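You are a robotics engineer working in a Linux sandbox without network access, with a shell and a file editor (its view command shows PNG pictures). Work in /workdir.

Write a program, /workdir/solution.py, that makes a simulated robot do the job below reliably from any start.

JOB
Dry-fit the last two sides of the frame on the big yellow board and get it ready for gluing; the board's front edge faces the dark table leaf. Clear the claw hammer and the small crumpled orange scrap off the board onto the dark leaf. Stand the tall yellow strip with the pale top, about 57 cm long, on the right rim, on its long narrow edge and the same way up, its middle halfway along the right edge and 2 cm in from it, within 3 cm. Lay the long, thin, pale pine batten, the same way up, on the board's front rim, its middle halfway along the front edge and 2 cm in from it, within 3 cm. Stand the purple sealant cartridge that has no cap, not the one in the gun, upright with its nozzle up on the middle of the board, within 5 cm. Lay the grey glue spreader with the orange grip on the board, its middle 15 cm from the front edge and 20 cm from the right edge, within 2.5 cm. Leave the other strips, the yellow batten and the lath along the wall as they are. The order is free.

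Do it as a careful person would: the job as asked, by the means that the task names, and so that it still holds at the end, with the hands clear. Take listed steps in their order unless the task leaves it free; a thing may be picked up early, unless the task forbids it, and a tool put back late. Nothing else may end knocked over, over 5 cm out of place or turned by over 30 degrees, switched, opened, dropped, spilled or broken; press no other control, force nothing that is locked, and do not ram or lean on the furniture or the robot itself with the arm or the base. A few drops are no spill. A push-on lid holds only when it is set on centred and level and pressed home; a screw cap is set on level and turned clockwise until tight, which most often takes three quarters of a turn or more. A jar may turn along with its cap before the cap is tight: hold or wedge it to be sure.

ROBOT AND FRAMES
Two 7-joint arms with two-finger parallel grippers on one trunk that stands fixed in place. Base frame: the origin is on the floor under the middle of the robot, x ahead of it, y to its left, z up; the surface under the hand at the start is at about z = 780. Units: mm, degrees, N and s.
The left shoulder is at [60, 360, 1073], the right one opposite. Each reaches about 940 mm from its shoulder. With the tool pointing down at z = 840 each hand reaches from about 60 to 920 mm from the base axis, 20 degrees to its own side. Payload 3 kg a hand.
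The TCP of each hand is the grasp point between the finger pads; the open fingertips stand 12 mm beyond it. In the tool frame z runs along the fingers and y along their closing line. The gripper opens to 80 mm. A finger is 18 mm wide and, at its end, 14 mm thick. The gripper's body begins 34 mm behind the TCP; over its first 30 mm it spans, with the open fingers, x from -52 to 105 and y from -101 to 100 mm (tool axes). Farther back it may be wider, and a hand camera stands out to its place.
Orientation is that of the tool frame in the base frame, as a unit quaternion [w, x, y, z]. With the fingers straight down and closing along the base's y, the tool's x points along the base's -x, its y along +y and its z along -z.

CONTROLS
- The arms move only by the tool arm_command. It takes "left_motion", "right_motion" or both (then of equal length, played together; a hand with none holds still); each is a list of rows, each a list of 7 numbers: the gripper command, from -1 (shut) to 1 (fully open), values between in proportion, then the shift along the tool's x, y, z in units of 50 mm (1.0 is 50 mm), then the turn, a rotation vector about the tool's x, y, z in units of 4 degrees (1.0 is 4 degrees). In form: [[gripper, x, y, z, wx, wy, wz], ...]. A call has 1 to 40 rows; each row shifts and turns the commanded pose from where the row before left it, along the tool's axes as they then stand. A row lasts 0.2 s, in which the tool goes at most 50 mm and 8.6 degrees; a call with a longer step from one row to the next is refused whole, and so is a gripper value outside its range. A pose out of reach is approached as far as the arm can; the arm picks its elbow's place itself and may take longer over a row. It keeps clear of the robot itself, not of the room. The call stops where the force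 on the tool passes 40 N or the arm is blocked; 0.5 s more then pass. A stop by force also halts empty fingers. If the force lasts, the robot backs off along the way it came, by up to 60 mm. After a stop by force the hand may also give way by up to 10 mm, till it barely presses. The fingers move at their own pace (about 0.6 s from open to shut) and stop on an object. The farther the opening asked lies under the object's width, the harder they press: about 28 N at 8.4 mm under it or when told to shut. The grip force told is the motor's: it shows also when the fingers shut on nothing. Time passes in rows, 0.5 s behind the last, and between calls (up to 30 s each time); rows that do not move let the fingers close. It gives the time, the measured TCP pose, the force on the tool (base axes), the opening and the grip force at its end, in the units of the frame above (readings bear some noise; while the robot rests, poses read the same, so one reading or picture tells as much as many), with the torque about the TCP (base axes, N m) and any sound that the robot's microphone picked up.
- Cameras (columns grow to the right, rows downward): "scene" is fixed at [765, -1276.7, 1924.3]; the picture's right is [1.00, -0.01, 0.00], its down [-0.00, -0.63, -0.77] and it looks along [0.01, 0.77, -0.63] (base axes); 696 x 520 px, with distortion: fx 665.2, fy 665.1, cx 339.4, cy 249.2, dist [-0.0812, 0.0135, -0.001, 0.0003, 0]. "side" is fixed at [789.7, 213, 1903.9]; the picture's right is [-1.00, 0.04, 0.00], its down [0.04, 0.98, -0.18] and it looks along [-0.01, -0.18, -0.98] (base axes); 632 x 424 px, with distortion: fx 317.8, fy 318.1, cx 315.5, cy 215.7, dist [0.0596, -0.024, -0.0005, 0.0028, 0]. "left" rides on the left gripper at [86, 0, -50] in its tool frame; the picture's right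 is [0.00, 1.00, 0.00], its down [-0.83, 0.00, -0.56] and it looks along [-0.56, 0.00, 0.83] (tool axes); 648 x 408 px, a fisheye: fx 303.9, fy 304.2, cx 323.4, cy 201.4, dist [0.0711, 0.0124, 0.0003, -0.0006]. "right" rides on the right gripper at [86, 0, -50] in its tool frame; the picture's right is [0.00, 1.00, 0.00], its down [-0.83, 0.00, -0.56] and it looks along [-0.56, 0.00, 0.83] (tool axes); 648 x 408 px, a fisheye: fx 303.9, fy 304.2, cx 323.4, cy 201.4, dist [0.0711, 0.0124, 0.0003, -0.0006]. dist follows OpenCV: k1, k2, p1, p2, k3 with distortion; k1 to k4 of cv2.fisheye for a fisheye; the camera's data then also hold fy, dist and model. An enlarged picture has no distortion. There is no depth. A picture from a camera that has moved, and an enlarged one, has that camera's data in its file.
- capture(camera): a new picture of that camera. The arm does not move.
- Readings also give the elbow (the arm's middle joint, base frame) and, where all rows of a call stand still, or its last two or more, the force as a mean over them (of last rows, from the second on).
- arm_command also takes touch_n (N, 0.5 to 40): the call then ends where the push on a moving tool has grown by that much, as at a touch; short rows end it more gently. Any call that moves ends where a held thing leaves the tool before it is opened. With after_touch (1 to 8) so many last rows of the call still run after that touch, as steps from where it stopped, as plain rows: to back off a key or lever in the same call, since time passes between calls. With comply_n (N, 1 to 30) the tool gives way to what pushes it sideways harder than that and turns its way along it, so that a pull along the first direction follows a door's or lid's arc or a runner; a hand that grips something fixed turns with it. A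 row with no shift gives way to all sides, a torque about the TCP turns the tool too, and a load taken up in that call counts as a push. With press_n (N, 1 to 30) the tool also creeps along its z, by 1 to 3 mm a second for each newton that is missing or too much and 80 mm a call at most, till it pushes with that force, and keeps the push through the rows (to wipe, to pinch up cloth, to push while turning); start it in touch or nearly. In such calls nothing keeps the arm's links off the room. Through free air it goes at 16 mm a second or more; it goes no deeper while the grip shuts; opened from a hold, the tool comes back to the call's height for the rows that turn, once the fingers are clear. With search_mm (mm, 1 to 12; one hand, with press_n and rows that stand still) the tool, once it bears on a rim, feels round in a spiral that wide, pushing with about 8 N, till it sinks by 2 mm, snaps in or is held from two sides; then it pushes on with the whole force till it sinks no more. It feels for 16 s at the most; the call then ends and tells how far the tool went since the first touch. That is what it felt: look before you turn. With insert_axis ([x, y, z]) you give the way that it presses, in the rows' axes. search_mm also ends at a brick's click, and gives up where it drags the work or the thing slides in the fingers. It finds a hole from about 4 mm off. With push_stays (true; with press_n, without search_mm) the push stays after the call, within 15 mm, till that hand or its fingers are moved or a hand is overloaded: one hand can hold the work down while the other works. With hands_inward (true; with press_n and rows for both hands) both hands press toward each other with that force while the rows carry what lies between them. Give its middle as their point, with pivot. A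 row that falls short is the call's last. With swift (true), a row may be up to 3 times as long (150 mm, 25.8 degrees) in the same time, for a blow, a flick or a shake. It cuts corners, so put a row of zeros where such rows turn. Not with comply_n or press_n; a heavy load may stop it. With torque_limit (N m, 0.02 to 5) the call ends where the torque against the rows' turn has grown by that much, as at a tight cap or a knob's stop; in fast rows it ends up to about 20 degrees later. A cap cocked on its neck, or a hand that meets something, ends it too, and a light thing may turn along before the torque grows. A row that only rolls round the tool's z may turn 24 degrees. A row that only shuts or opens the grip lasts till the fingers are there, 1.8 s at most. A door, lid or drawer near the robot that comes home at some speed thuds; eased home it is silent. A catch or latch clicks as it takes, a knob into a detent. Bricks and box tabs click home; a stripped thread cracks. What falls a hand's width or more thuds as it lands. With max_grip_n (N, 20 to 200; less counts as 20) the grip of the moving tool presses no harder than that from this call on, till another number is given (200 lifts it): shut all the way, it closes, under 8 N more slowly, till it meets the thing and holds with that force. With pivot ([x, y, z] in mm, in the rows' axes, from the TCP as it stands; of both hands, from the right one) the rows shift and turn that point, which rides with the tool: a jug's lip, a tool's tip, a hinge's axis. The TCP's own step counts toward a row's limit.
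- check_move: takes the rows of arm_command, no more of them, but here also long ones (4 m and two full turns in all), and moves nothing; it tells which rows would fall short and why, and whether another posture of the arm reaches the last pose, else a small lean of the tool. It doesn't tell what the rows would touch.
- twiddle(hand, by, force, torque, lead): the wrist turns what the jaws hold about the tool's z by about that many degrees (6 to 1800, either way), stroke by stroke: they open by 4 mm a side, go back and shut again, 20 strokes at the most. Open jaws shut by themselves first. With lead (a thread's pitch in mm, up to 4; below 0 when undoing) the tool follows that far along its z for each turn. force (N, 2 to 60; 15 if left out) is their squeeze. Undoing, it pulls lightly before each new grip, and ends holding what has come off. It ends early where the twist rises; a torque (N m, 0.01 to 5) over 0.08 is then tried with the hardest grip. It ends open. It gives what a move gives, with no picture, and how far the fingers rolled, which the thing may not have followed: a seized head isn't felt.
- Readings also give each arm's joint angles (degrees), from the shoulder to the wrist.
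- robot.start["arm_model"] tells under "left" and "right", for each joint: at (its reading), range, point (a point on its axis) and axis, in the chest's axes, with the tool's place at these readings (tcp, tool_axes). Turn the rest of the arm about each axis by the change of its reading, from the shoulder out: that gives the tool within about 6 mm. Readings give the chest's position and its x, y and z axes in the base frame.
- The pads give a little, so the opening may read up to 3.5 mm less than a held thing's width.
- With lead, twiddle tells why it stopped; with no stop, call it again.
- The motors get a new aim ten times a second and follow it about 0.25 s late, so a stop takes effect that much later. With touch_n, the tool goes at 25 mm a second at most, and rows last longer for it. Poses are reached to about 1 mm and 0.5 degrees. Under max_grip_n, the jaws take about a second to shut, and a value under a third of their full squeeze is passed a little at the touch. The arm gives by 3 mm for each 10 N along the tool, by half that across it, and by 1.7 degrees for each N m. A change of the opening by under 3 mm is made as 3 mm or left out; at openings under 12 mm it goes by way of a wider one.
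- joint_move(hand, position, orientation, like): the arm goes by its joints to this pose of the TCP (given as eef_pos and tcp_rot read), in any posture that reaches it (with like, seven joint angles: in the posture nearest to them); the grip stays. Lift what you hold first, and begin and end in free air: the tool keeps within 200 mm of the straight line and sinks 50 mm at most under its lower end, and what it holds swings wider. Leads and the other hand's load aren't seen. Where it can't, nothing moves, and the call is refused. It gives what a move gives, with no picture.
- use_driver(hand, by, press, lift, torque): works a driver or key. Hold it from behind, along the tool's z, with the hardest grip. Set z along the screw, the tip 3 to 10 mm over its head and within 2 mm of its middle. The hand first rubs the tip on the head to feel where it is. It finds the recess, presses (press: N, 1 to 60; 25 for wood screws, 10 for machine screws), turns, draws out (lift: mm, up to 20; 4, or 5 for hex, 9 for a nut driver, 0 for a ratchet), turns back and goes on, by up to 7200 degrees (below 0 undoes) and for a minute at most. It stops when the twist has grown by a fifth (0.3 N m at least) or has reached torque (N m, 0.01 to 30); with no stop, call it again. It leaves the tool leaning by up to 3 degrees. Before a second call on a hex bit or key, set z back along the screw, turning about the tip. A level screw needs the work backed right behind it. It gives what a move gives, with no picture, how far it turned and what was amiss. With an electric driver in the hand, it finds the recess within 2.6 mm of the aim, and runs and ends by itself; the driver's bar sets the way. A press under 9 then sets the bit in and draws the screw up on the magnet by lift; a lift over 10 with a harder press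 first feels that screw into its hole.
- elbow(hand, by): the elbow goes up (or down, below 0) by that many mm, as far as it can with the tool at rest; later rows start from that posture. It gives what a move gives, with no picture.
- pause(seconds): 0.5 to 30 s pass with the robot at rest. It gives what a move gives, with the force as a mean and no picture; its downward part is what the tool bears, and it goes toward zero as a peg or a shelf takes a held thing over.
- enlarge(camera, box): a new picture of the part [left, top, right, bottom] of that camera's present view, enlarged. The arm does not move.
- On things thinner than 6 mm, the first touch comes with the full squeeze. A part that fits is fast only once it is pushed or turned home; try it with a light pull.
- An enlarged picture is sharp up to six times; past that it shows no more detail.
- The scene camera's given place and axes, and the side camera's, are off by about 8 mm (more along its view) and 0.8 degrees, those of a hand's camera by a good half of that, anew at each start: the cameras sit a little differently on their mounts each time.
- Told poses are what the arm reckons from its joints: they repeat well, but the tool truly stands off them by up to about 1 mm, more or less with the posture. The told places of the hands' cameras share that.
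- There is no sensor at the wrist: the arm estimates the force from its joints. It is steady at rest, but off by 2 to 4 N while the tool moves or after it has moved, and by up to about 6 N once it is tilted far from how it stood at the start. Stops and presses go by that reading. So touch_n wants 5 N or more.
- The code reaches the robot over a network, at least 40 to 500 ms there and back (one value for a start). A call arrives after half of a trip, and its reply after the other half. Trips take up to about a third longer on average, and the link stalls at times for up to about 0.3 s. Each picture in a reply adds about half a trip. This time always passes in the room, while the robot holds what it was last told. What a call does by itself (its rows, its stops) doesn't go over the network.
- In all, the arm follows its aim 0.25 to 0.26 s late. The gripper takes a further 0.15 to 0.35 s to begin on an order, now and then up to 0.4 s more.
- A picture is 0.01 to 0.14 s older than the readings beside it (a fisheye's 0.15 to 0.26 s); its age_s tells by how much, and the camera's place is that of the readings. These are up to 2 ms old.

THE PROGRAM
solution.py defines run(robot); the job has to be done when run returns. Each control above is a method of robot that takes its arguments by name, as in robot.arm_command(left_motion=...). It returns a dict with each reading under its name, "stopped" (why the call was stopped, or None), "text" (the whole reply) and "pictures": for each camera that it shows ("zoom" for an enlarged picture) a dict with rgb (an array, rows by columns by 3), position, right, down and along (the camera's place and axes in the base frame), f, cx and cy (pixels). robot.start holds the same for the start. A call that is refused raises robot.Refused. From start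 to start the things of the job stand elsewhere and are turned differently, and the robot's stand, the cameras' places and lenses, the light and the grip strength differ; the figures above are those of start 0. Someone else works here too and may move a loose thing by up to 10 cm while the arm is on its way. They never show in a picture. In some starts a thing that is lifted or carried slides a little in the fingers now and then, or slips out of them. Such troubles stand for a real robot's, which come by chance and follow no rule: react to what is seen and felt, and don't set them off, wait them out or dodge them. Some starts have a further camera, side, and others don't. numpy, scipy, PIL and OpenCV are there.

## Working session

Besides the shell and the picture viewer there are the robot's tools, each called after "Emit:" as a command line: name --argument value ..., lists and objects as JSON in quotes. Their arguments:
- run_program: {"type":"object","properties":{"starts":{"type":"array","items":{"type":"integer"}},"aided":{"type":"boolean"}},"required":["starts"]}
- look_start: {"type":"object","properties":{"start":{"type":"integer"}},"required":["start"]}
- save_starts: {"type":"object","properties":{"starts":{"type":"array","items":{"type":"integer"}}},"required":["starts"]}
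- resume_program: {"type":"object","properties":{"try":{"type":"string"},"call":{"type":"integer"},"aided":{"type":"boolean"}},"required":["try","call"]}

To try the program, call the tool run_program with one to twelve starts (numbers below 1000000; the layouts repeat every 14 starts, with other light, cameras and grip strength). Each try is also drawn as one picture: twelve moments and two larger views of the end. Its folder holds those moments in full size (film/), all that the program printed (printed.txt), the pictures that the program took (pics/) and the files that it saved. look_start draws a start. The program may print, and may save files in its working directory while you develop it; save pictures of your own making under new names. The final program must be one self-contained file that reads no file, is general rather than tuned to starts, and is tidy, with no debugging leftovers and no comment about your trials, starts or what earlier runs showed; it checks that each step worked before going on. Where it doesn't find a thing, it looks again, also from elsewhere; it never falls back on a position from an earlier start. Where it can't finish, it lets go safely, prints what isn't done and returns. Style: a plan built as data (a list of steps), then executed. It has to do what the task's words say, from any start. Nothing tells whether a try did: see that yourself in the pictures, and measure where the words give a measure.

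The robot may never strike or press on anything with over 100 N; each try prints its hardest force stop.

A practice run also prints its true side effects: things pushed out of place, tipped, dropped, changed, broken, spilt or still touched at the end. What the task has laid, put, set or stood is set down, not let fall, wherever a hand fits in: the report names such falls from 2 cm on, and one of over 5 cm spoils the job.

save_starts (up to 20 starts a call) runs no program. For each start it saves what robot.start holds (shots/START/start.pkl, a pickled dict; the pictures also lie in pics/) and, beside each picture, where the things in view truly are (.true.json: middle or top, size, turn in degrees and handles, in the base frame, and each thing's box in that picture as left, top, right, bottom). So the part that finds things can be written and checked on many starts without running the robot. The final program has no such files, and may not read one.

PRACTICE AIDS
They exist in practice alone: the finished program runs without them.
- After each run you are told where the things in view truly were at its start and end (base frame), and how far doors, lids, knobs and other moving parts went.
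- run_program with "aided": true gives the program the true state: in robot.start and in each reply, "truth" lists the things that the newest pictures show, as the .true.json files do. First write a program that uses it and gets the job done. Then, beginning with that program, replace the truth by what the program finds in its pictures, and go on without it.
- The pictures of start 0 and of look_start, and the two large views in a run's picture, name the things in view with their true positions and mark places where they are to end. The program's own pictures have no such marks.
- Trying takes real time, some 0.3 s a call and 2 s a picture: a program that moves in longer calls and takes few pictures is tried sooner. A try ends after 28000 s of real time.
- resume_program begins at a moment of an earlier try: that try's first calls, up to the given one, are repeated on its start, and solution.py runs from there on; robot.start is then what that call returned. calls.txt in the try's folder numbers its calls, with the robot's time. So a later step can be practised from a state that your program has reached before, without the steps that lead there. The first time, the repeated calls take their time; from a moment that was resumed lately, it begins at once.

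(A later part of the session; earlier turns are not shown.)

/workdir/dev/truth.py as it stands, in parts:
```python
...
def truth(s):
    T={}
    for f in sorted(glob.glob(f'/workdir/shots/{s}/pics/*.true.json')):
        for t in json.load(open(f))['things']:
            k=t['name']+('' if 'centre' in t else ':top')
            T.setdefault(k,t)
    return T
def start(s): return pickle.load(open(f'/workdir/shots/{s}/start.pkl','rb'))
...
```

```bash
cd /workdir/dev; cat p3_aided.py; cat p4_plan.py
```

```text
import pickle
NAMES = {'hammer': 'claw hammer', 'scrap': 'creased film scrap', 'strip': 'yellow frame strip', 'batten': 'thin pine batten', 'cartridge': 'sealant cartridge', 'spreader': 'plastic glue spreader'}
LAST = {}
def TRACE(arms, hand):
    r = arms.reading
    msg = ''
    for t in r.get('truth', []):
        if t['name'] in NAMES.values():
            s = (t['centre'], t.get('yaw'), t.get('tilt'))
            o = LAST.get(t['name'])
            if o and (np.abs(np.subtract(o[0], s[0])).max() > 1.5 or (s[1] is not None and (abs(wrap(o[1] - s[1])) > 1 or abs(o[2] - s[2]) > 0))):
                msg += ' [%s %s %s %s]' % (t['name'].split()[-1], [int(v) for v in s[0]], s[1], s[2])
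            LAST[t['name']] = s
    if msg or r['stopped']:
        print('    t=%.1f' % r['time_s'], hand, np.round(arms.pose(hand)).astype(int).tolist(), 'w', arms.width(hand), r['stopped'] or '', msg)
class Eyes:
    def __init__(self, robot):
        self.robot = robot; self.T = {}; self.log = []; self.note(robot.start); self.nozzle = 176
        self.pics = [dict(p, camera=c, truth=dict(self.T)) for c, p in robot.start['pictures'].items()]
    def note(self, r):
        for t in r['truth']: self.T[t['name'] + ('' if 'centre' in t else ':top')] = t
    def picture(self, cam):
        r = self.robot.capture(camera=cam); self.note(r)
        self.pics.append(dict(r['pictures'][cam], camera=cam, truth=dict(self.T), index=len(self.pics)))
        return self.pics[-1]
    def rough_board(self):
        t = self.T['yellow board:top']; return Place(*t['top'][:2], t['yaw'] + 90)
    def fit_board(self, board, pictures):
        return board, -315.
    def standing(self, pictures):
        return self.T['sealant cartridge']['tilt'] < 5
    def find(self, thing, pictures, bench):
        t = self.T[NAMES[thing.name]]; c = np.array(t['centre'][:2]); near = bench.places.get(thing)
        self.log.append((thing.name, [p['index'] for p in pictures], {k.name: tuple(v) for k, v in bench.places.items()}))
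        if thing is SCRAP:
            k = np.array(t['own_corners'])[:, :2]; return Place(*c, bearing(k[3] - k[0] + k[2] - k[1]))
        if thing is CARTRIDGE:
            yaw = t['yaw'] - 90
            if near and abs(wrap(yaw - near.yaw)) > 90: yaw += 180
            return Place(*(c - 47.5 * heading(yaw)), yaw)
        return Place(*c, t['yaw'])
    def close(self):
        pickle.dump((self.pics, self.log), open('data.pkl', 'wb'))


# ---------------------------------------------------------------- choosing a carry

class Grip(NamedTuple):
    point: tuple       # in the thing's frame
    turn: float        # of the hand against the thing
    tilt: float


class Carry(NamedTuple):
    hand: str
    pick: Pose
    route: list        # from the lifted thing to above its goal
    put: Pose
    away: list         # of the open hand afterwards
    target: Place
    upright: bool


class Bench:
    """What is known of the board, the leaf and the things, and the carries that this allows."""

    def __init__(self, arms, board, leaf_edge):
        self.arms, self.board, self.leaf_edge = arms, board, leaf_edge
        self.places = {}
        self.standing = None

    def support(self, xy):
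        u, v = self.board.to_own(xy)
        return BOARD_Z if abs(u) < -FRONT and abs(v) < -RIGHT else TABLE_Z

    def on_leaf(self, thing, place, margin):
        columns = thing.columns(place, 0)
        u = self.board.to_own(columns[:, :2])[:, 0] - (self.leaf_edge - LEAF_WIDTH / 2)
        return (np.abs(u) + columns[:, 2]).max() < LEAF_WIDTH / 2 - margin

    def meets(self, thing, place, goal):
        if isinstance(goal, OnLeaf):
            return self.on_leaf(thing, place, 3)
        if isinstance(goal, Relay):
            return self.on_leaf(thing, place, 3) and self.can_finish(thing, place, goal.goal)
        if isinstance(goal, Upright):
            return False
        aligned = goal.turn is None or abs(wrap(place.yaw - self.board.yaw - goal.turn, 180)) < 2.5
        return aligned and np.linalg.norm(place.xy - self.board.to_base(goal[:2])) < goal.within

    def obstacles(self, but=None):
        columns = [thing.columns(place, self.support(place.xy) + thing.height)
                   for thing, place in self.places.items() if thing is not but]
        if self.standing is not None:
            columns.append([[*self.standing, CARTRIDGE_RADIUS + 15, BOARD_Z + CARTRIDGE_LENGTH]])
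        return np.vstack(columns) if columns else np.zeros((0, 4))

    def beyond(self, columns):
        """How far columns reach out of the free room: over the board or in front of it."""
        (u, v), radius = self.board.to_own(columns[:, :2]).T, columns[:, 2]
        beside = np.minimum(np.abs(v) + radius + RIGHT + 5, np.maximum(u + radius - FRONT + 25, RIGHT - 170 - v))
        beside = np.where(columns[:, 3] > TABLE_Z + 115, 0, beside)
        return max(beside.max(), (u + radius + FRONT).max(), (190 - columns[:, 0]).max(), 0)

    def hand_at(self, thing, place, grip):
        xy = place.to_base(grip.point)
        cosine, sine = heading(abs(grip.tilt))
        height = max(thing.grip_z, 12 * cosine + 8 * sine + 1.5)
        return Pose(*xy, self.support(place.xy) + height, place.yaw + grip.turn, grip.tilt)

    def targets(self, thing, goal, hand):
        """Places that would meet the goal, each with how much worse it is than the best."""
        if isinstance(goal, Upright):
            middle = self.board.to_base(goal[:2])
            out = self.arms.outward(hand, middle)
            return [(Place(*(middle - back * heading(out)), out - SIDE[hand] * aside), abs(aside - 45) / 5)
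                    for aside in (45, 55, 35) for back in (140, 190)]
        if isinstance(goal, OnBoard):
            turns = range(0, 360, 30) if goal.turn is None else (goal.turn, goal.turn + 180)
            return [(self.board.at(goal.u, goal.v, turn), 0) for turn in turns]
        middle = self.board.to_own((self.board.x, goal.y if isinstance(goal, OnLeaf) else -80))[1]
        turns = range(0, 360, 45) if thing in (SCRAP, SPREADER) else (90, 270)
        spots = [(self.board.at(self.leaf_edge - LEAF_WIDTH / 2 + du, middle + dv, turn), abs(du) / 25 + abs(dv) / 30)
                 for du in (0, -40, 40, -70, 70) for dv in (0, -60, 60, -130, 130, -250, 250, 400) for turn in turns]
        spots = [(place, cost) for place, cost in spots if self.on_leaf(thing, place, 15)]
        if isinstance(goal, Relay) and goal.board_too:
            spots = [(place, cost + 8) for place, cost in spots]
            spots += [(self.board.at(u, middle + dv, turn + flip), abs(u + 100) / 40 + abs(dv - 80) / 40)
                      for u in (-60, -100, -140) for dv in range(20, 261, 40)
                      for turn in (0, 12, 24, -15) for flip in (0, 180)]
        others = self.obstacles(thing)
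        return [(place, cost) for place, cost in spots if gap(thing.columns(place, TABLE_Z), others) > 40]

    def picks(self, thing, place, hand):
        """The grips that the hand can take on the thing at that place: (cost, grip, pose)."""
        others, now = self.obstacles(thing), self.arms.pose(hand)
        for (shift, cost), skew, flip, tilt in itertools.product(thing.grip_shifts, thing.skews, (0, 180), thing.tilts):
            grip = Grip(thing.grip_at + shift * heading(skew), skew + flip,
                        -tilt if thing is CARTRIDGE and flip else tilt)
            for pose in self.arms.windings(hand, self.hand_at(thing, place, grip), 0):
                room = gap(self.arms.columns(hand, pose, thing.opening), others)
                spare = self.arms.posture(hand, pose)[1]
                if room > -6:
                    yield (cost + abs(tilt) / 8 + abs(skew) / 8 + max(0, 8 - room) + max(0, 15 - spare) * 0.6
                           + abs(pose.yaw - now.yaw) / 200), grip, pose

    def can_finish(self, thing, place, goal):
        """Whether one hand has a good grip for both that place and the goal."""
        for hand in HANDS:
            if isinstance(goal, Upright) and SIDE[hand] * self.board.to_base(goal[:2])[1] < 0:
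                continue
            targets = self.targets(thing, goal, hand)
            for cost, grip, _ in self.picks(thing, place, hand):
                if cost < 7 and not (isinstance(goal, Upright) and grip.turn) and any(
                        self.arms.windings(hand, self.hand_at(thing, target, grip)) for target, _ in targets):
                    return True
        return False

    def choose(self, thing, goal):
        """The best carry of a thing from where it lies to the goal, or None."""
        upright, options = isinstance(goal, Upright), []
        for hand in HANDS:
            picks = self.picks(thing, self.places[thing], hand)
            for (cost, grip, pick), (target, worse) in itertools.product(picks, self.targets(thing, goal, hand)):
                if not (upright and grip.turn):
                    swing = abs(wrap(target.yaw + grip.turn - pick.yaw))
                    options.append((cost + worse + swing / 90, hand, grip, pick, target))
        options.sort(key=lambda option: option[0])
        others = self.obstacles(thing)
        useful = functools.cache(lambda place: not isinstance(goal, Relay) or self.can_finish(thing, place, goal.goal))
        for lifts in ((20, 32, 44), (70, 125)):
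            tried = 0
            for _, hand, grip, pick, target in options:
                for put in self.arms.windings(hand, self.hand_at(thing, target, grip)):
                    if (upright or gap(self.arms.columns(hand, put, thing.opening), others) > 3) and useful(target):
                        tried += 1
                        carry = self.carry(thing, goal, hand, grip, pick, target, put, lifts)
                        if carry and self.arms.confirms(hand, self.rehearsal(carry)):
                            return carry
                if tried > 25:
                    break
        return None

    def rehearsal(self, carry):
        above = carry.pick.shifted(dz=60)
        return [*self.arms.way_to(carry.hand, above)[-2:], carry.pick, *carry.route, carry.put, *carry.away]

    def carry(self, thing, goal, hand, grip, pick, target, put, lifts):
        """The lowest clear route between two poses of the hand that holds the thing."""
        others, rest = self.obstacles(thing), self.support(self.places[thing].xy)

        def load(pose):
            frame = Place(pose.x, pose.y, pose.yaw - grip.turn)
            return thing.columns(frame.at(*-grip.point), pose.z - pick.z + rest)

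        def clear(route):
            ends = [load(route[0]), load(route[-1])]
            room = min(8, *(gap(end, others) - 1 for end in ends))
            reach = max(self.beyond(end) for end in ends) + 1
            fine = subdivide(route, 35, 7)
            return (all(self.beyond(load(pose)) <= reach and gap(load(pose), others) >= room for pose in fine)
                    and all(self.arms.can_take(hand, pose, 0)
                            and gap(self.arms.columns(hand, pose, 40), others) > 0 for pose in fine))

        inward = unit(self.board.xy - pick.xyz[:2]) * (6 if self.beyond(load(pick)) > 0 else 0)
        for lift in lifts:
            z = pick.z - rest + BOARD_Z + lift
            first, last = pick.shifted(*inward)._replace(z=z), put._replace(z=z)
            for between in self.detours(first, last):
                route = [first, *between, last]
                if not clear(route):
                    continue
                if isinstance(goal, Upright):
                    return self.raising(goal, hand, grip, pick, route)
                return Carry(hand, pick, route, put, [put.shifted(dz=70)], target, False)
        return None

    def detours(self, first, last):
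        """Lists of poses to go by: none, or by a lane along the board's front or over the board."""
        yield []
        (u0, v0), (u1, v1) = self.board.to_own([first[:2], last[:2]])
        for u in (FRONT - 90, FRONT - 150, FRONT - 30, FRONT + 120):
            for vs in ([v0], [v1], [np.clip(v0, -200, 200)], [v0, v1], [np.clip(v0, -200, 200), v1]):
                for share in (0, 1):
                    yaws = [(first.yaw, last.yaw)[share], last.yaw]
                    yield [Pose(*self.board.to_base((u, v)), first.z, yaw, first.tilt) for v, yaw in zip(vs, yaws)]

    def raising(self, goal, hand, grip, pick, route):
        """Ends a route by swinging the cartridge upright, its base kept low over the board."""
        lying, below = route[-1], grip.point[0] - CARTRIDGE_BASE
        ahead = heading(lying.yaw)
        spot = self.board.to_base(goal[:2]) - (CARTRIDGE.grip_z - CARTRIDGE_RADIUS) * ahead
        swing = []
        for angle in range(15, 91, 15):
            cosine, sine = heading(angle)
            xy = lying.xyz[:2] + (spot - lying.xyz[:2]) * angle / 90
            z = BOARD_Z + 22 + below * sine + CARTRIDGE.grip_z * cosine
            swing.append(Pose(*xy, z, lying.yaw, grip.tilt + angle))
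        put = swing[-1].shifted(dz=-22)
        away = [put.shifted(*(-60 * ahead), 12), put.shifted(*(-170 * ahead), 60)]
        others = self.obstacles(CARTRIDGE)
        if all(self.arms.can_take(hand, pose) and gap(self.arms.columns(hand, pose, 80), others) > 5
               for pose in [*swing, put, *away]):
            return Carry(hand, pick, route + swing, put, away, self.board.at(goal.u, goal.v), True)
        return None
```

```bash
cd /workdir/dev; cat p5_job.py; cat fake.py; cat cam.py; cat truth.py; cat mk_aided.sh; ls /workdir/runs /workdir/runs/008_start0
```

```text
# ---------------------------------------------------------------- doing the job

class Job:
    TRIES = 7

    def __init__(self, robot):
        self.arms = Arms(robot)
        self.eyes = Eyes(robot)
        self.bench = None

    def view(self, hand, xy, yaws, height=400.0):
        """Takes the hand's camera over a point, as near as it gets, and a picture from there."""
        out = self.arms.outward(hand, xy)
        now = self.arms.pose(hand)
        for back, yaw in itertools.product((0, 40, 80, 130, 190, 260, -40, -80, -130), yaws):
            camera = np.array([*(np.asarray(xy) - back * heading(out)), TABLE_Z + height])
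            pose = Pose(0, 0, 0, yaw, -30)
            pose = pose.shifted(*(camera - pose.rotation @ CAMERA_IN_TOOL))
            poses = self.arms.windings(hand, pose, 15)
            if poses:
                self.arms.grip(hand, 80) if self.arms.opening[hand] < 80 else None
                self.arms.travel(hand, min(poses, key=lambda p: abs(p.yaw - now.yaw)))
                return self.eyes.picture(hand)
        raise Trouble("no view of that place")

    def survey(self):
        board = self.eyes.rough_board()
        pictures = []
        for hand, views in (("left", [((-200, -200), 0, 330), ((0, 80), 180, 470)]),
                            ("right", [((-200, -330), 0, 330), ((0, -300), 180, 470)])):
            for point, turn, height in views:
                pictures.append(self.view(hand, board.to_base(point), [board.yaw + turn], height))
        self.bench = Bench(self.arms, *self.eyes.fit_board(board, pictures))
        for thing in (HAMMER, STRIP, BATTEN, CARTRIDGE, SPREADER, SCRAP):
            place = self.eyes.find(thing, pictures, self.bench)
            if place:
                self.bench.places[thing] = place

    def locate(self, thing, hand=None):
        place = self.bench.places[thing]
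        hand = hand or min(HANDS, key=lambda h: np.linalg.norm(place.xy - self.arms.shoulder[h][:2]))
        now = self.arms.pose(hand).yaw
        yaws = sorted(range(0, 360, 45), key=lambda yaw: abs(wrap(yaw - now)))
        picture = self.view(hand, place.xy, yaws, 440 if thing in (STRIP, BATTEN) else 300)
        self.bench.places[thing] = self.eyes.find(thing, [picture], self.bench)
        return self.bench.places[thing]

    def do(self, step):
        thing, goal = step.thing, step.goal
        for _ in range(self.TRIES):
            if self.bench.meets(thing, self.bench.places[thing], goal):
                return True
            carry = self.bench.choose(thing, goal) or self.bench.choose(thing, Relay(goal))
            print("  carry", thing.name, carry and (carry.hand, np.round(carry.pick), len(carry.route), np.round(carry.route[0].z - carry.pick.z), np.round(carry.put)))
            if not carry:
                return False
            try:
                if not self.pick_up(thing, carry):
                    continue
                self.bring(thing, carry)
                if carry.upright:
                    self.eyes.picture(carry.hand); self.eyes.picture("scene")
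                    self.arms.park(carry.hand)
                    if self.eyes.standing([self.eyes.picture("scene")]):
                        return True
            except Trouble as trouble:
                print("  trouble:", trouble)
                self.let_go(carry.hand)
            self.locate(thing, carry.hand)
        return False

    def pick_up(self, thing, carry):
        arms, hand, pick = self.arms, carry.hand, carry.pick
        arms.travel(hand, arms._eased(hand, pick.shifted(dz=100)))
        seen = self.eyes.find(thing, [self.eyes.picture(hand)], self.bench)
        before, self.bench.places[thing] = self.bench.places[thing], seen
        if np.linalg.norm(seen.xy - before.xy) > 5:
            print("  moved")
            return False
        arms.grip(hand, thing.opening)
        arms.go(hand, pick.shifted(dz=min(thing.height + 5, 35)))
        stopped = arms.move(hand, pick, touch_n=8)
        print("  down", stopped, np.round(arms.pose(hand).xyz - pick.xyz, 1))
        if arms.pose(hand).z > pick.z + 5:
            raise Trouble("the fingers met something")
        arms.grip(hand, 0)
        print("  width", arms.width(hand), arms.reading[hand + "_grip_force"])
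        if not thing.held[0] < arms.width(hand) < thing.held[1]:
            raise Trouble("missed")
        return True

    def bring(self, thing, carry):
        arms, hand = self.arms, carry.hand
        arms.go(hand, carry.route[0], step=12)
        r = self.arms.robot.pause(seconds=0.5); print("  load", r[hand + "_contact_force"], r[hand + "_ft_torque"], r[hand + "_width"])
        arms.go(hand, *carry.route[1:], carry.put.shifted(dz=14), step=30, turn=5)
        stopped = arms.move(hand, carry.put.shifted(dz=0 if thing is SCRAP else -8), touch_n=7)
        print("  put", stopped, np.round(arms.pose(hand).xyz - carry.put.xyz, 1), arms.width(hand), arms.reading[hand + "_contact_force"])
        arms.grip(hand, 80 if carry.upright else min(arms.width(hand) + 24, 80))
        self.bench.places[thing] = carry.target
        arms.go(hand, *carry.away, step=25)

    def let_go(self, hand):
        self.arms.grip(hand, 70)
        self.arms.move(hand, self.arms.pose(hand).shifted(dz=70))


def run(robot):
    job = Job(robot)
    job.survey()
    for step in PLAN:
        print(step.text, job.arms.reading["time_s"])
        print("  done" if job.do(step) else "  NOT DONE")
    for hand in HANDS:
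        job.arms.park(hand)
    job.eyes.close()
# kinematic stand-in for the robot, to try the planner off line
import sys, time; sys.path.insert(0,'/workdir/dev')
from truth import *
exec(open('/workdir/dev/p1_head.py').read()+open('/workdir/dev/p2_arms.py').read()+open('/workdir/dev/p3_aided.py').read()+open('/workdir/dev/p4_plan.py').read())
def setup(s):
    class R:
        start=start(s); Refused=KeyError
        def check_move(self,**k): 
            n=len(list(k.values())[0]); 
            if n>40: print('TOO MANY ROWS',n)
            return {'text':'ok'}
    R.start['truth']=list(truth(s).values())
    r=R(); A=Arms(r); E=Eyes(r); b=Bench(A,E.rough_board(),-315.)
    for th in (HAMMER, STRIP, BATTEN, CARTRIDGE, SPREADER, SCRAP): b.places[th]=E.find(th,[],b)
    return b
if __name__=='__main__':
  for s in map(int,sys.argv[1:]):
    b=setup(s); print('start',s,b.board)
    for st in PLAN:
        for i in range(3):
            if b.meets(st.thing,b.places[st.thing],st.goal): break
            t=time.time(); c=b.choose(st.thing,st.goal); relay=c is None
            c=c or b.choose(st.thing,Relay(st.goal))
            I=lambda p:np.round(p).astype(int).tolist()
            print('  ',st.thing.name,'relay' if relay else '',c and (c.hand,I(c.pick),len(c.route),int(c.route[0].z-c.pick.z),I(c.put), 'off',int(np.linalg.norm(c.pick.xyz[:2]-b.places[st.thing].xy))),'%.1fs'%(time.time()-t))
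            if not c: break
            b.places[st.thing]=c.target
            if c.upright: break
import numpy as np, cv2, json
def project(P, X):
    d = X - P['position']
    u, v, w = d @ P['right'], d @ P['down'], d @ P['along']
    k = P.get('dist', np.zeros(5))
    if P.get('model') == 'fisheye':
        r = np.hypot(u, v) + 1e-9; t = np.arctan2(r, w); t2 = t * t
        s = t * (1 + t2 * (k[0] + t2 * (k[1] + t2 * (k[2] + t2 * k[3])))) / r
        a, b = u * s, v * s; ok = t < 1.15
    else:
        ok = w > 1; w = np.maximum(w, 1); a, b = u / w, v / w; r2 = a * a + b * b; ok &= r2 < 1.8
        s = 1 + r2 * (k[0] + r2 * (k[1] + r2 * k[4]))
        a, b = a * s + 2 * k[2] * a * b + k[3] * (r2 + 2 * a * a), b * s + k[2] * (r2 + 2 * b * b) + 2 * k[3] * a * b
    return np.where(ok, P['cx'] + P['f'] * a, -99), np.where(ok, P['cy'] + P.get('fy', P['f']) * b, -99)
def top(P, x0, x1, y0, y1, z, res=1.):
    xs = np.arange(x1, x0, -res); ys = np.arange(y1, y0, -res)
    X = np.stack([*np.meshgrid(xs, ys, indexing='ij'), np.full((len(xs), len(ys)), z)], -1)
    u, v = project(P, X)
    return cv2.remap(P['rgb'], u.astype(np.float32), v.astype(np.float32), cv2.INTER_CUBIC)
def grid(im, x0, x1, y0, y1, res, ox=0, oy=0, step=50):
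    im = im.copy()
    for x in np.arange(np.ceil((x0 - ox) / step) * step, x1 - ox, step):
        r = int((x1 - x - ox) / res); cv2.putText(im, str(int(x)), (0, r), 0, .4, (255, 0, 0), 1)
        for y in np.arange(np.ceil((y0 - oy) / step) * step, y1 - oy, step):
            c = int((y1 - y - oy) / res); cv2.circle(im, (c, r), 1, (0, 255, 0), -1); cv2.putText(im, str(int(y)), (c, 12), 0, .4, (255, 0, 0), 1)
    return im
def load(f):
    P = {k: (np.array(v) if isinstance(v, list) else v) for k, v in json.load(open(f[:-4] + '.json')).items()}
    P['rgb'] = cv2.imread(f)[:, :, ::-1].copy(); return P
def save(f, im): cv2.imwrite(f, np.ascontiguousarray(im[:, :, ::-1]))
import json,glob,pickle
def truth(s):
    T={}
    for f in sorted(glob.glob(f'/workdir/shots/{s}/pics/*.true.json')):
        for t in json.load(open(f))['things']:
            k=t['name']+('' if 'centre' in t else ':top')
            T.setdefault(k,t)
    return T
def start(s): return pickle.load(open(f'/workdir/shots/{s}/start.pkl','rb'))
if __name__=='__main__':
    for n in ['yellow board','dark table leaf:top','claw hammer','creased film scrap','yellow frame strip','thin pine batten','sealant cartridge','plastic glue spreader','short chipboard strip','red nozzle cap']:
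        print(n)
        for s in range(14):
            t=truth(s).get(n)
            if t: print('  ',s,t.get('centre',t.get('top')),t.get('size'),t.get('yaw'),t.get('tilt'),t.get('foot_top_z'),t.get('top_z',''),t.get('lies_open',''))
            else: print('  ',s,None)
    names=set()
    for s in range(14):
        names|=set(truth(s))
        S=start(s); print(s,list(S['pictures']),S['left_eef_pos'],S['right_eef_pos'],S['chest position'],S['pictures']['scene']['position'],S['pictures']['scene']['rgb'].shape,S['pictures']['scene']['f'],S['pictures']['left']['rgb'].shape,S['pictures']['left']['f'],S['pictures']['left']['model'])
    print(names)
cd /workdir; cat dev/p1_head.py dev/p2_arms.py dev/p3_aided.py dev/p4_plan.py dev/p5_job.py > solution.py
/workdir/runs:
003_start7
004_start0
005_start0
006_start0
007_start0
008_start0

/workdir/runs/008_start0:
calls.txt
data.pkl
film
film.png
pics
printed.txt
solution.py
```

```bash
cd /workdir/runs/008_start0; wc -l printed.txt calls.txt; cut -c1-170 printed.txt | sed -n 40,175p
```

```text
  148 printed.txt
  766 calls.txt
  914 total
    t=173.9 right [691, 21, 824, 180, 0] w 45.2   [cartridge [674, 21, 821] -91.0 90]
    t=175.6 right [693, 20, 811, 180, 0] w 45.2 stopped in row 1 (right hand): the force on the tool changed by as much as was asked; the commanded pose now lies on the r
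  put stopped in row 1 (right hand): the force on the tool changed by as much as was asked; the commanded pose now lies on the row's line, as far along as the tool got [ 
  carry cartridge ('right', array([692.,  20., 811., 179.,   0.]), 2, np.float64(20.0), array([692.,  20., 811., 180.,   0.]))
  down None [-0.5  0.4 -0.6]
  width 45.2 28.2
    t=203.9 right [693, 20, 831, 179, 0] w 45.2   [cartridge [676, 20, 827] -91.0 90]
  load [0.5, -0.5, -1.1] [0.0, 0.12, -0.08] 45.2
    t=206.2 right [692, 20, 825, 180, 0] w 45.2   [cartridge [675, 20, 822] -90.0 90]
    t=208.0 right [692, 19, 811, 180, 0] w 45.2 stopped in row 1 (right hand): the force on the tool changed by as much as was asked; the commanded pose now lies on the r
  put stopped in row 1 (right hand): the force on the tool changed by as much as was asked; the commanded pose now lies on the row's line, as far along as the tool got [ 
  carry cartridge ('right', array([692.,  19., 811., 180.,   0.]), 2, np.float64(20.0), array([692.,  20., 811., 180.,   0.]))
  down None [-0.2 -0.5  0.4]
  width 45.2 27.8
    t=235.5 right [693, 19, 830, 180, 0] w 45.2   [cartridge [676, 19, 826] -90.0 90]
  load [0.4, -1.2, -2.0] [0.03, 0.07, -0.1] 45.2
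    t=237.9 right [692, 20, 825, 180, 0] w 45.2   [cartridge [675, 20, 821] -89.0 90]
    t=239.6 right [693, 20, 811, 180, 0] w 45.2 stopped in row 1 (right hand): the force on the tool changed by as much as was asked; the commanded pose now lies on the r
  put stopped in row 1 (right hand): the force on the tool changed by as much as was asked; the commanded pose now lies on the row's line, as far along as the tool got [ 
  carry cartridge ('right', array([692.,  20., 811., 181.,   0.]), 2, np.float64(20.0), array([692.,  20., 811., 180.,   0.]))
  down None [-0.1 -0.2  0. ]
  width 45.2 27.8
    t=267.2 right [692, 20, 831, 181, 0] w 45.2   [cartridge [675, 20, 826] -89.0 90]
  load [0.2, -1.8, -1.4] [0.22, 0.04, -0.09] 45.2
    t=269.5 right [692, 20, 825, 180, 0] w 45.2   [cartridge [675, 20, 821] -90.0 90]
    t=271.1 right [692, 21, 811, 180, 0] w 45.2 stopped in row 1 (right hand): the force on the tool changed by as much as was asked; the commanded pose now lies on the r
  put stopped in row 1 (right hand): the force on the tool changed by as much as was asked; the commanded pose now lies on the row's line, as far along as the tool got [ 
  NOT DONE
stand the strip on the right rim 278.4
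  carry strip None
  NOT DONE
clear the scrap onto the leaf 278.4
  carry scrap None
  NOT DONE
lay the batten on the front rim 278.4
  carry batten ('right', array([ 675., -131.,  798.,   23.,    0.]), 2, np.float64(44.0), array([582., -39., 798.,  90.,   0.]))
  down None [ 0.2 -0.1 -0.2]
  width 14.5 27.5
    t=331.6 right [677, -126, 842, 23, 0] w 14.5   [batten [861, -48, 842] -157.0 1]
  load [-0.4, -0.8, 0.3] [0.01, 0.04, -0.14] 14.5
    t=336.9 right [583, -38, 815, 90, 1] w 14.5   [batten [583, 159, 847] -90.0 11]
    t=338.1 right [583, -38, 815, 90, 1] w 14.5 stopped in row 1 (right hand): the force on the tool changed by as much as was asked; the commanded pose now lies on the r
  put stopped in row 1 (right hand): the force on the tool changed by as much as was asked; the commanded pose now lies on the row's line, as far along as the tool got [ 
    t=339.7 right [582, -38, 814, 90, 0] w 38.6   [batten [582, 160, 828] -91.0 3]
  done
lay the spreader on the board 347.0
  carry spreader ('right', array([ 487., -223.,  796.,   85.,    0.]), 2, np.float64(24.0), array([734., -40., 800.,  90.,   0.]))
  down None [0.2 0.7 0.2]
  width 21.1 27.8
    t=360.1 right [487, -224, 820, 85, 0] w 21.1   [spreader [463, -223, 810] -94.0 0]
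  load [-0.4, 0.4, -0.6] [-0.07, 0.08, -0.03] 21.1
    t=364.6 right [734, -39, 815, 90, 0] w 20.8   [batten [545, 205, 809] -51.0 4] [cartridge [736, 58, 807] -105.0 90] [spreader [711, -40, 801] -90.0 1]
    t=366.1 right [735, -40, 805, 90, 0] w 20.8 stopped in row 1 (right hand): the force on the tool changed by as much as was asked; the commanded pose now lies on the r
  put stopped in row 1 (right hand): the force on the tool changed by as much as was asked; the commanded pose now lies on the row's line, as far along as the tool got [ 
  done
stand the cartridge on the middle of the board 374.3
  carry cartridge ('right', array([662.,  20., 811.,   0.,   0.]), 2, np.float64(20.0), array([ 378., -140.,  807.,   90.,    0.]))
  moved
  carry cartridge ('right', array([753.,  53., 811., -15.,   8.]), 2, np.float64(20.0), array([ 418., -110.,  807.,   90.,    8.]))
  down None [-0.4  0.1  0.4]
  width 45.2 27.7
    t=408.6 right [753, 53, 831, -15, 8] w 45.2   [batten [544, 206, 822] -51.0 7] [cartridge [736, 58, 826] -105.0 90]
  load [0.2, -1.0, -2.0] [0.08, -0.05, 0.08] 45.2
    t=415.5 right [419, -111, 822, 90, 8] w 45.2   [batten [425, 145, 808] -109.0 10] [cartridge [419, -128, 817] 0.0 90]
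    t=417.2 right [420, -110, 807, 90, 8] w 45.2 stopped in row 1 (right hand): the force on the tool changed by as much as was asked; the commanded pose now lies on the 
  put stopped in row 1 (right hand): the force on the tool changed by as much as was asked; the commanded pose now lies on the row's line, as far along as the tool got [1
  carry cartridge ('right', array([ 419., -110.,  807.,   90.,    0.]), 2, np.float64(24.0), array([ 378., -110.,  807.,   90.,    0.]))
  down None [0.  0.6 0.1]
  width 45.2 28.1
    t=439.3 right [418, -110, 831, 90, 0] w 45.2   [cartridge [419, -128, 826] 0.0 90]
  load [0.0, -0.4, -2.2] [-0.17, 0.05, -0.12] 45.2
    t=441.7 right [379, -110, 822, 90, 0] w 45.2   [batten [445, 130, 811] -135.0 13] [cartridge [379, -129, 817] 0.0 90]
    t=443.4 right [379, -110, 807, 90, 0] w 45.2 stopped in row 1 (right hand): the force on the tool changed by as much as was asked; the commanded pose now lies on the 
  put stopped in row 1 (right hand): the force on the tool changed by as much as was asked; the commanded pose now lies on the row's line, as far along as the tool got [0
  carry cartridge ('right', array([ 380., -110.,  807.,   90.,    0.]), 2, np.float64(24.0), array([ 378., -110.,  807.,   90.,    0.]))
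  down None [0.  0.4 0.4]
  width 45.5 28.2
    t=466.7 right [380, -111, 830, 90, 0] w 45.5   [cartridge [379, -129, 826] 0.0 90]
  load [0.5, -0.4, -3.0] [-0.01, 0.21, 0.07] 45.5
    t=468.9 right [379, -110, 820, 90, 0] w 45.5   [cartridge [379, -128, 816] 0.0 90]
    t=470.6 right [379, -110, 808, 90, 0] w 45.5 stopped in row 1 (right hand): the force on the tool changed by as much as was asked; the commanded pose now lies on the 
  put stopped in row 1 (right hand): the force on the tool changed by as much as was asked; the commanded pose now lies on the row's line, as far along as the tool got [0
    t=472.2 right [379, -110, 807, 90, 0] w 69.3   [cartridge [383, -127, 804] 0.0 90]
  carry cartridge ('right', array([ 383., -110.,  807.,   90.,    0.]), 2, np.float64(24.0), array([ 378., -110.,  807.,   90.,    0.]))
  down None [0.5 0.4 0.4]
  width 46.5 28.2
    t=493.5 right [383, -110, 831, 90, 0] w 46.5   [cartridge [383, -128, 828] 0.0 90]
  load [-0.8, -0.1, -2.7] [-0.03, -0.15, 0.09] 46.5
    t=495.7 right [378, -110, 821, 90, 0] w 46.5   [cartridge [378, -128, 818] 0.0 90]
    t=497.3 right [379, -110, 807, 90, 0] w 46.5 stopped in row 1 (right hand): the force on the tool changed by as much as was asked; the commanded pose now lies on the 
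  put stopped in row 1 (right hand): the force on the tool changed by as much as was asked; the commanded pose now lies on the row's line, as far along as the tool got [ 
    t=499.0 right [378, -110, 807, 90, 0] w 70.6   [batten [444, 131, 810] -135.0 10] [cartridge [374, -128, 803] 0.0 90]
  carry cartridge ('right', array([ 374., -110.,  807.,   90.,    0.]), 2, np.float64(24.0), array([ 378., -110.,  807.,   90.,    0.]))
  down None [-0.1  0.8  0.8]
  width 45.2 28.2
    t=520.5 right [374, -111, 831, 90, 0] w 45.2   [batten [444, 132, 810] -136.0 8] [cartridge [374, -129, 827] 0.0 90]
  load [-0.7, -1.2, -1.5] [0.08, -0.05, -0.04] 45.2
    t=522.7 right [379, -110, 821, 90, 0] w 45.2   [cartridge [379, -128, 817] 0.0 90]
    t=524.3 right [378, -110, 807, 90, 0] w 45.2 stopped in row 1 (right hand): the force on the tool changed by as much as was asked; the commanded pose now lies on the 
  put stopped in row 1 (right hand): the force on the tool changed by as much as was asked; the commanded pose now lies on the row's line, as far along as the tool got [-
  carry cartridge ('right', array([ 378., -110.,  807.,   90.,    0.]), 2, np.float64(24.0), array([ 378., -110.,  807.,   90.,    0.]))
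  down None [ 0.2 -0.6 -0.6]
  width 45.2 27.7
    t=546.9 right [378, -110, 831, 90, 0] w 45.2   [cartridge [378, -127, 827] 0.0 90]
  load [-1.1, 0.6, -1.3] [-0.06, -0.14, 0.0] 45.2
    t=549.3 right [379, -110, 821, 90, 0] w 45.2   [cartridge [379, -126, 817] 0.0 90]
    t=550.9 right [379, -109, 806, 90, 0] w 45.2 stopped in row 1 (right hand): the force on the tool changed by as much as was asked; the commanded pose now lies on the 
  put stopped in row 1 (right hand): the force on the tool changed by as much as was asked; the commanded pose now lies on the row's line, as far along as the tool got [ 
  NOT DONE
```

```bash
cd /workdir/runs/008_start0; head -c 600 calls.txt; awk '{print $2,$3}' calls.txt | cut -c1-40 | awk '{print $2}' | sort | uniq -c | sort -rn | head; ls pics | head -50; grep -n check_move calls.txt | head -3 | cut -c1-500
```

```text
1 4.1 s arm_command
2 7.7 s arm_command
3 7.9 s capture
4 15.4 s arm_command
5 16.4 s arm_command
6 16.6 s capture
7 20.8 s arm_command
8 25.0 s arm_command
9 25.1 s capture
10 31.9 s arm_command
11 33.0 s arm_command
12 33.2 s capture
13 33.6 s check_move
14 38.6 s arm_command
15 38.8 s capture
16 40.6 s arm_command
17 41.7 s arm_command
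18 43.7 s arm_command
19 45.8 s arm_command
20 46.9 s arm_command
21 48.2 s pause
22 53.1 s arm_command
23 54.7 s arm_command
24 56.4 s arm_command
25 57.9 s arm_command
26 59.5 s arm_command
27 63.1 s arm_command
28 63.3 s capture
29 68.0 s check_move
30 73.    766 s
000_left.json
000_left.png
000_right.json
000_right.png
000_scene.json
000_scene.png
000_side.json
000_side.png
004_left.json
004_left.png
008_left.json
008_left.png
012_right.json
012_right.png
016_right.json
016_right.png
020_right.json
020_right.png
036_right.json
036_right.png
041_right.json
041_right.png
051_right.json
051_right.png
055_right.json
055_right.png
073_right.json
073_right.png
130_right.json
130_right.png
146_right.json
146_right.png
202_right.json
202_right.png
217_right.json
217_right.png
273_right.json
273_right.png
288_right.json
288_right.png
344_right.json
344_right.png
359_right.json
359_right.png
414_right.json
414_right.png
429_right.json
429_right.png
571_right.json
571_right.png
13:13 33.6 s check_move
29:29 68.0 s check_move
40:40 89.8 s check_move
```

View /workdir/start0/pics/000_scene.png

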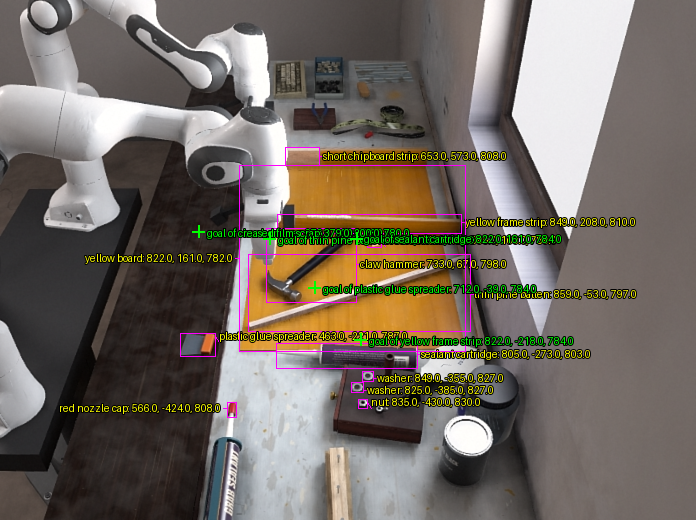

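View /workdir/runs/008_start0/film.png

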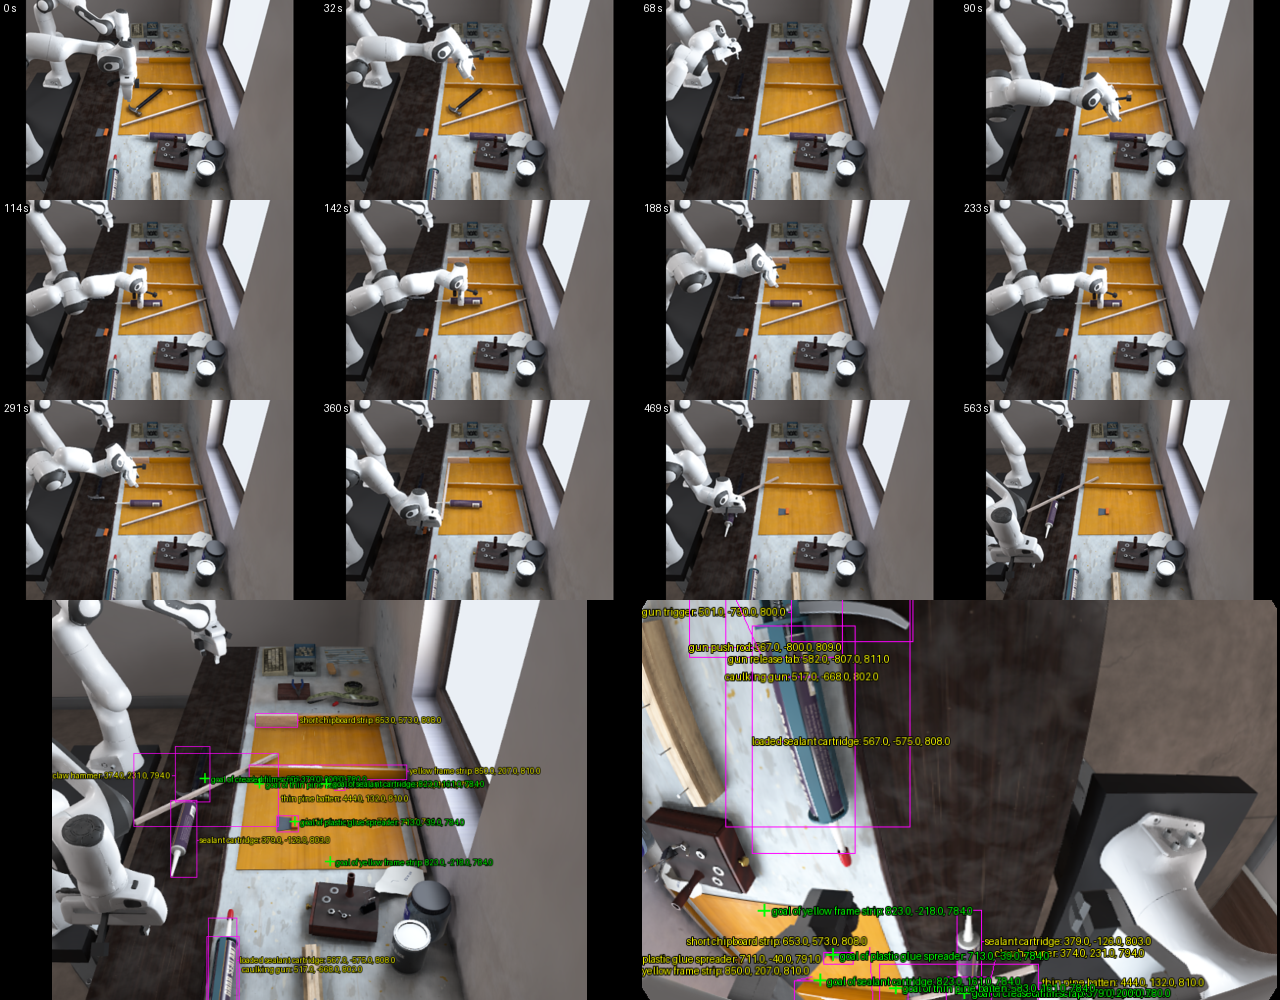

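```bash
cd /workdir/dev; cat > sheet.py <<'EOF'
import sys,cv2,numpy as np
def sheet(ims,cols,out,scale=1.0):
    h=max(i.shape[0] for i in ims); w=max(i.shape[1] for i in ims)
    rows=(len(ims)+cols-1)//cols; S=np.zeros((rows*h,cols*w,3),np.uint8)
    for k,i in enumerate(ims): S[k//cols*h:k//cols*h+i.shape[0],k%cols*w:k%cols*w+i.shape[1]]=i
    if scale!=1: S=cv2.resize(S,None,fx=scale,fy=scale,interpolation=cv2.INTER_AREA)
    cv2.imwrite(out,S)
if __name__=='__main__':
    sheet([cv2.imread(f) for f in sys.argv[3:]],int(sys.argv[2]),sys.argv[1])
EOF
P=../runs/008_start0/pics; python3 sheet.py /tmp/a.png 2 $P/004_left.png $P/008_left.png $P/012_right.png $P/016_right.png $P/020_right.png $P/036_right.png; python3 -c "
from truth import *
for s in (0,1,4): print(truth(s)['dark table leaf:top'])
print(start(0).keys())"
```

```text
{'name': 'dark table leaf', 'top': [379.0, 200.0, 780.0], 'size': [2240.0, 257.0], 'yaw': -90.0}
{'name': 'dark table leaf', 'top': [429.0, 200.0, 780.0], 'size': [2240.0, 257.0], 'yaw': -90.0}
{'name': 'dark table leaf', 'top': [329.0, 200.0, 780.0], 'size': [2240.0, 257.0], 'yaw': -90.0}
dict_keys(['stopped', 'text', 'time_s', 'left_eef_pos', 'left_tcp_rot', 'left_contact_force', 'left_ft_torque', 'left_width', 'left_grip_force', 'left_joint angles', 'left_elbow', 'right_eef_pos', 'right_tcp_rot', 'right_contact_force', 'right_ft_torque', 'right_width', 'right_grip_force', 'right_joint angles', 'right_elbow', 'chest position', 'chest axes', 'pictures', 'arm_model'])
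```

View /tmp/a.png

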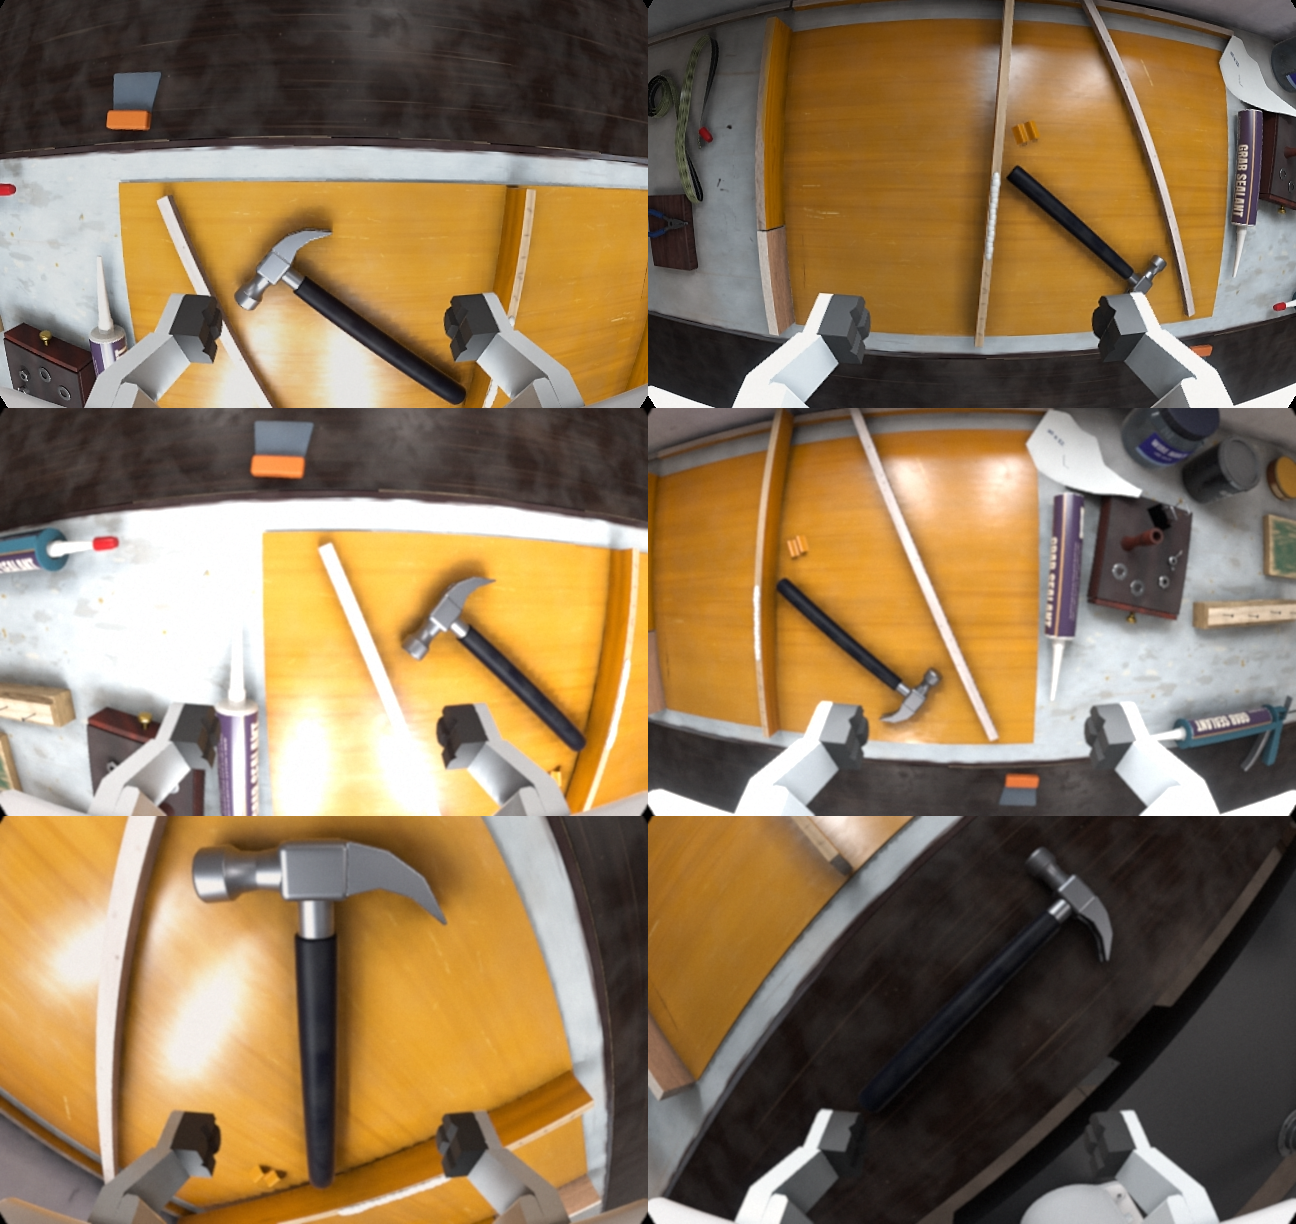

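```bash
cd /workdir/dev; timeout 500 python3 fake.py 1 7 4 11 2>&1 | cut -c1-200
```

```text
start 1 Place(x=873.0, y=160.0, yaw=0.0)
   hammer  ('right', [739, 13, 799, 51, 0], 3, 20, [430, 160, 795, 90, 0], 'off', 70) 0.2s
   cartridge  ('right', [872, -274, 807, -4, 8], 2, 36, [430, -110, 807, 90, 8], 'off', 30) 0.2s
   strip relay ('left', [889, 209, 812, -184, -20], 2, 20, [763, 18, 812, -168, -20], 'off', 10) 0.5s
   strip  ('right', [773, 20, 812, 192, -10], 2, 32, [873, -214, 812, 180, -10], 'off', 0) 0.2s
   scrap  ('left', [936, 159, 800, -175, -45], 3, 20, [421, 622, 796, 165, -45], 'off', 8) 5.5s
   batten  ('right', [799, -100, 798, 23, 0], 2, 20, [634, 40, 798, 90, 0], 'off', 120) 0.1s
   spreader  ('right', [560, -214, 796, 195, 0], 3, 24, [762, -64, 800, 180, 0], 'off', 24) 0.0s
   cartridge  ('left', [430, -110, 807, -90, 0], 8, 48, [871, 163, 924, -59, 90], 'off', 30) 0.2s
start 7 Place(x=872.0, y=261.0, yaw=0.0)
   hammer  ('left', [739, 113, 799, -129, 0], 3, 20, [428, 160, 795, -90, 0], 'off', 70) 0.1s
   cartridge  ('right', [872, -174, 807, -4, 15], 4, 36, [388, -170, 807, 90, 15], 'off', 30) 0.3s
   strip relay ('left', [899, 308, 812, -184, -20], 2, 20, [772, 60, 812, -156, -20], 'off', 0) 0.4s
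   strip  ('right', [772, 60, 812, 204, -20], 2, 32, [872, -114, 812, 180, -20], 'off', 0) 0.2s
   scrap  ('left', [945, 260, 800, -175, -45], 2, 20, [428, 620, 796, 120, -45], 'off', 0) 2.6s
   batten  ('left', [817, 8, 800, -157, -24], 2, 20, [632, 161, 800, -90, -24], 'off', 100) 0.2s
   spreader  ('left', [471, -304, 796, -113, 0], 3, 36, [740, 72, 800, -120, 0], 'off', 23) 0.1s
   cartridge  ('left', [388, -170, 807, -90, 0], 9, 48, [870, 264, 924, -52, 90], 'off', 30) 0.2s
start 4 Place(x=773.0, y=160.0, yaw=0.0)
   hammer  ('right', [639, 13, 799, 51, 0], 3, 20, [330, 160, 795, 90, 0], 'off', 70) 0.1s
   cartridge relay ('right', [772, -274, 807, -4, 0], 2, 36, [643, 20, 811, 0, 0], 'off', 30) 5.0s
   cartridge  ('left', [643, 20, 811, -180, 0], 2, 20, [330, -110, 807, -90, 0], 'off', 30) 0.1s
   strip relay ('left', [799, 208, 812, -4, 0], 2, 20, [673, 20, 812, 12, 0], 'off', 0) 0.5s
   strip  ('right', [673, 20, 812, 12, 0], 2, 32, [773, -214, 812, 0, 0], 'off', 0) 0.2s
   scrap  ('left', [845, 160, 799, -160, -15], 2, 20, [330, 620, 795, 135, -15], 'off', 0) 1.3s
   batten  ('right', [791, -61, 798, 23, 0], 2, 20, [534, 140, 798, 90, 0], 'off', 19) 0.2s
   spreader  ('left', [435, -308, 796, -52, 0], 4, 36, [641, -52, 800, -60, 0], 'off', 24) 0.1s
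   cartridge  ('left', [330, -110, 807, -90, 0], 8, 48, [771, 163, 924, -61, 90], 'off', 30) 0.2s
start 11 Place(x=772.0, y=261.0, yaw=0.0)
   hammer  ('right', [639, 113, 799, 51, 0], 3, 20, [328, 160, 795, 90, 0], 'off', 70) 0.1s
   cartridge  ('right', [772, -174, 807, -4, 8], 2, 24, [398, -360, 807, 90, 8], 'off', 30) 0.2s
   strip  ('left', [789, 309, 812, -184, -20], 2, 32, [762, -114, 812, -180, -20], 'off', 10) 0.2s
   scrap  ('left', [845, 260, 799, -160, -15], 2, 20, [328, 620, 795, 135, -15], 'off', 0) 1.4s
   batten  ('left', [772, 31, 798, 23, 0], 2, 20, [532, 221, 798, 90, 0], 'off', 39) 0.2s
   spreader  ('right', [434, -58, 796, -44, 0], 2, 36, [672, 81, 800, -30, 0], 'off', 24) 0.1s
   cartridge  ('left', [398, -360, 807, -90, 0], 9, 36, [770, 264, 924, -53, 90], 'off', 30) 0.2s
```

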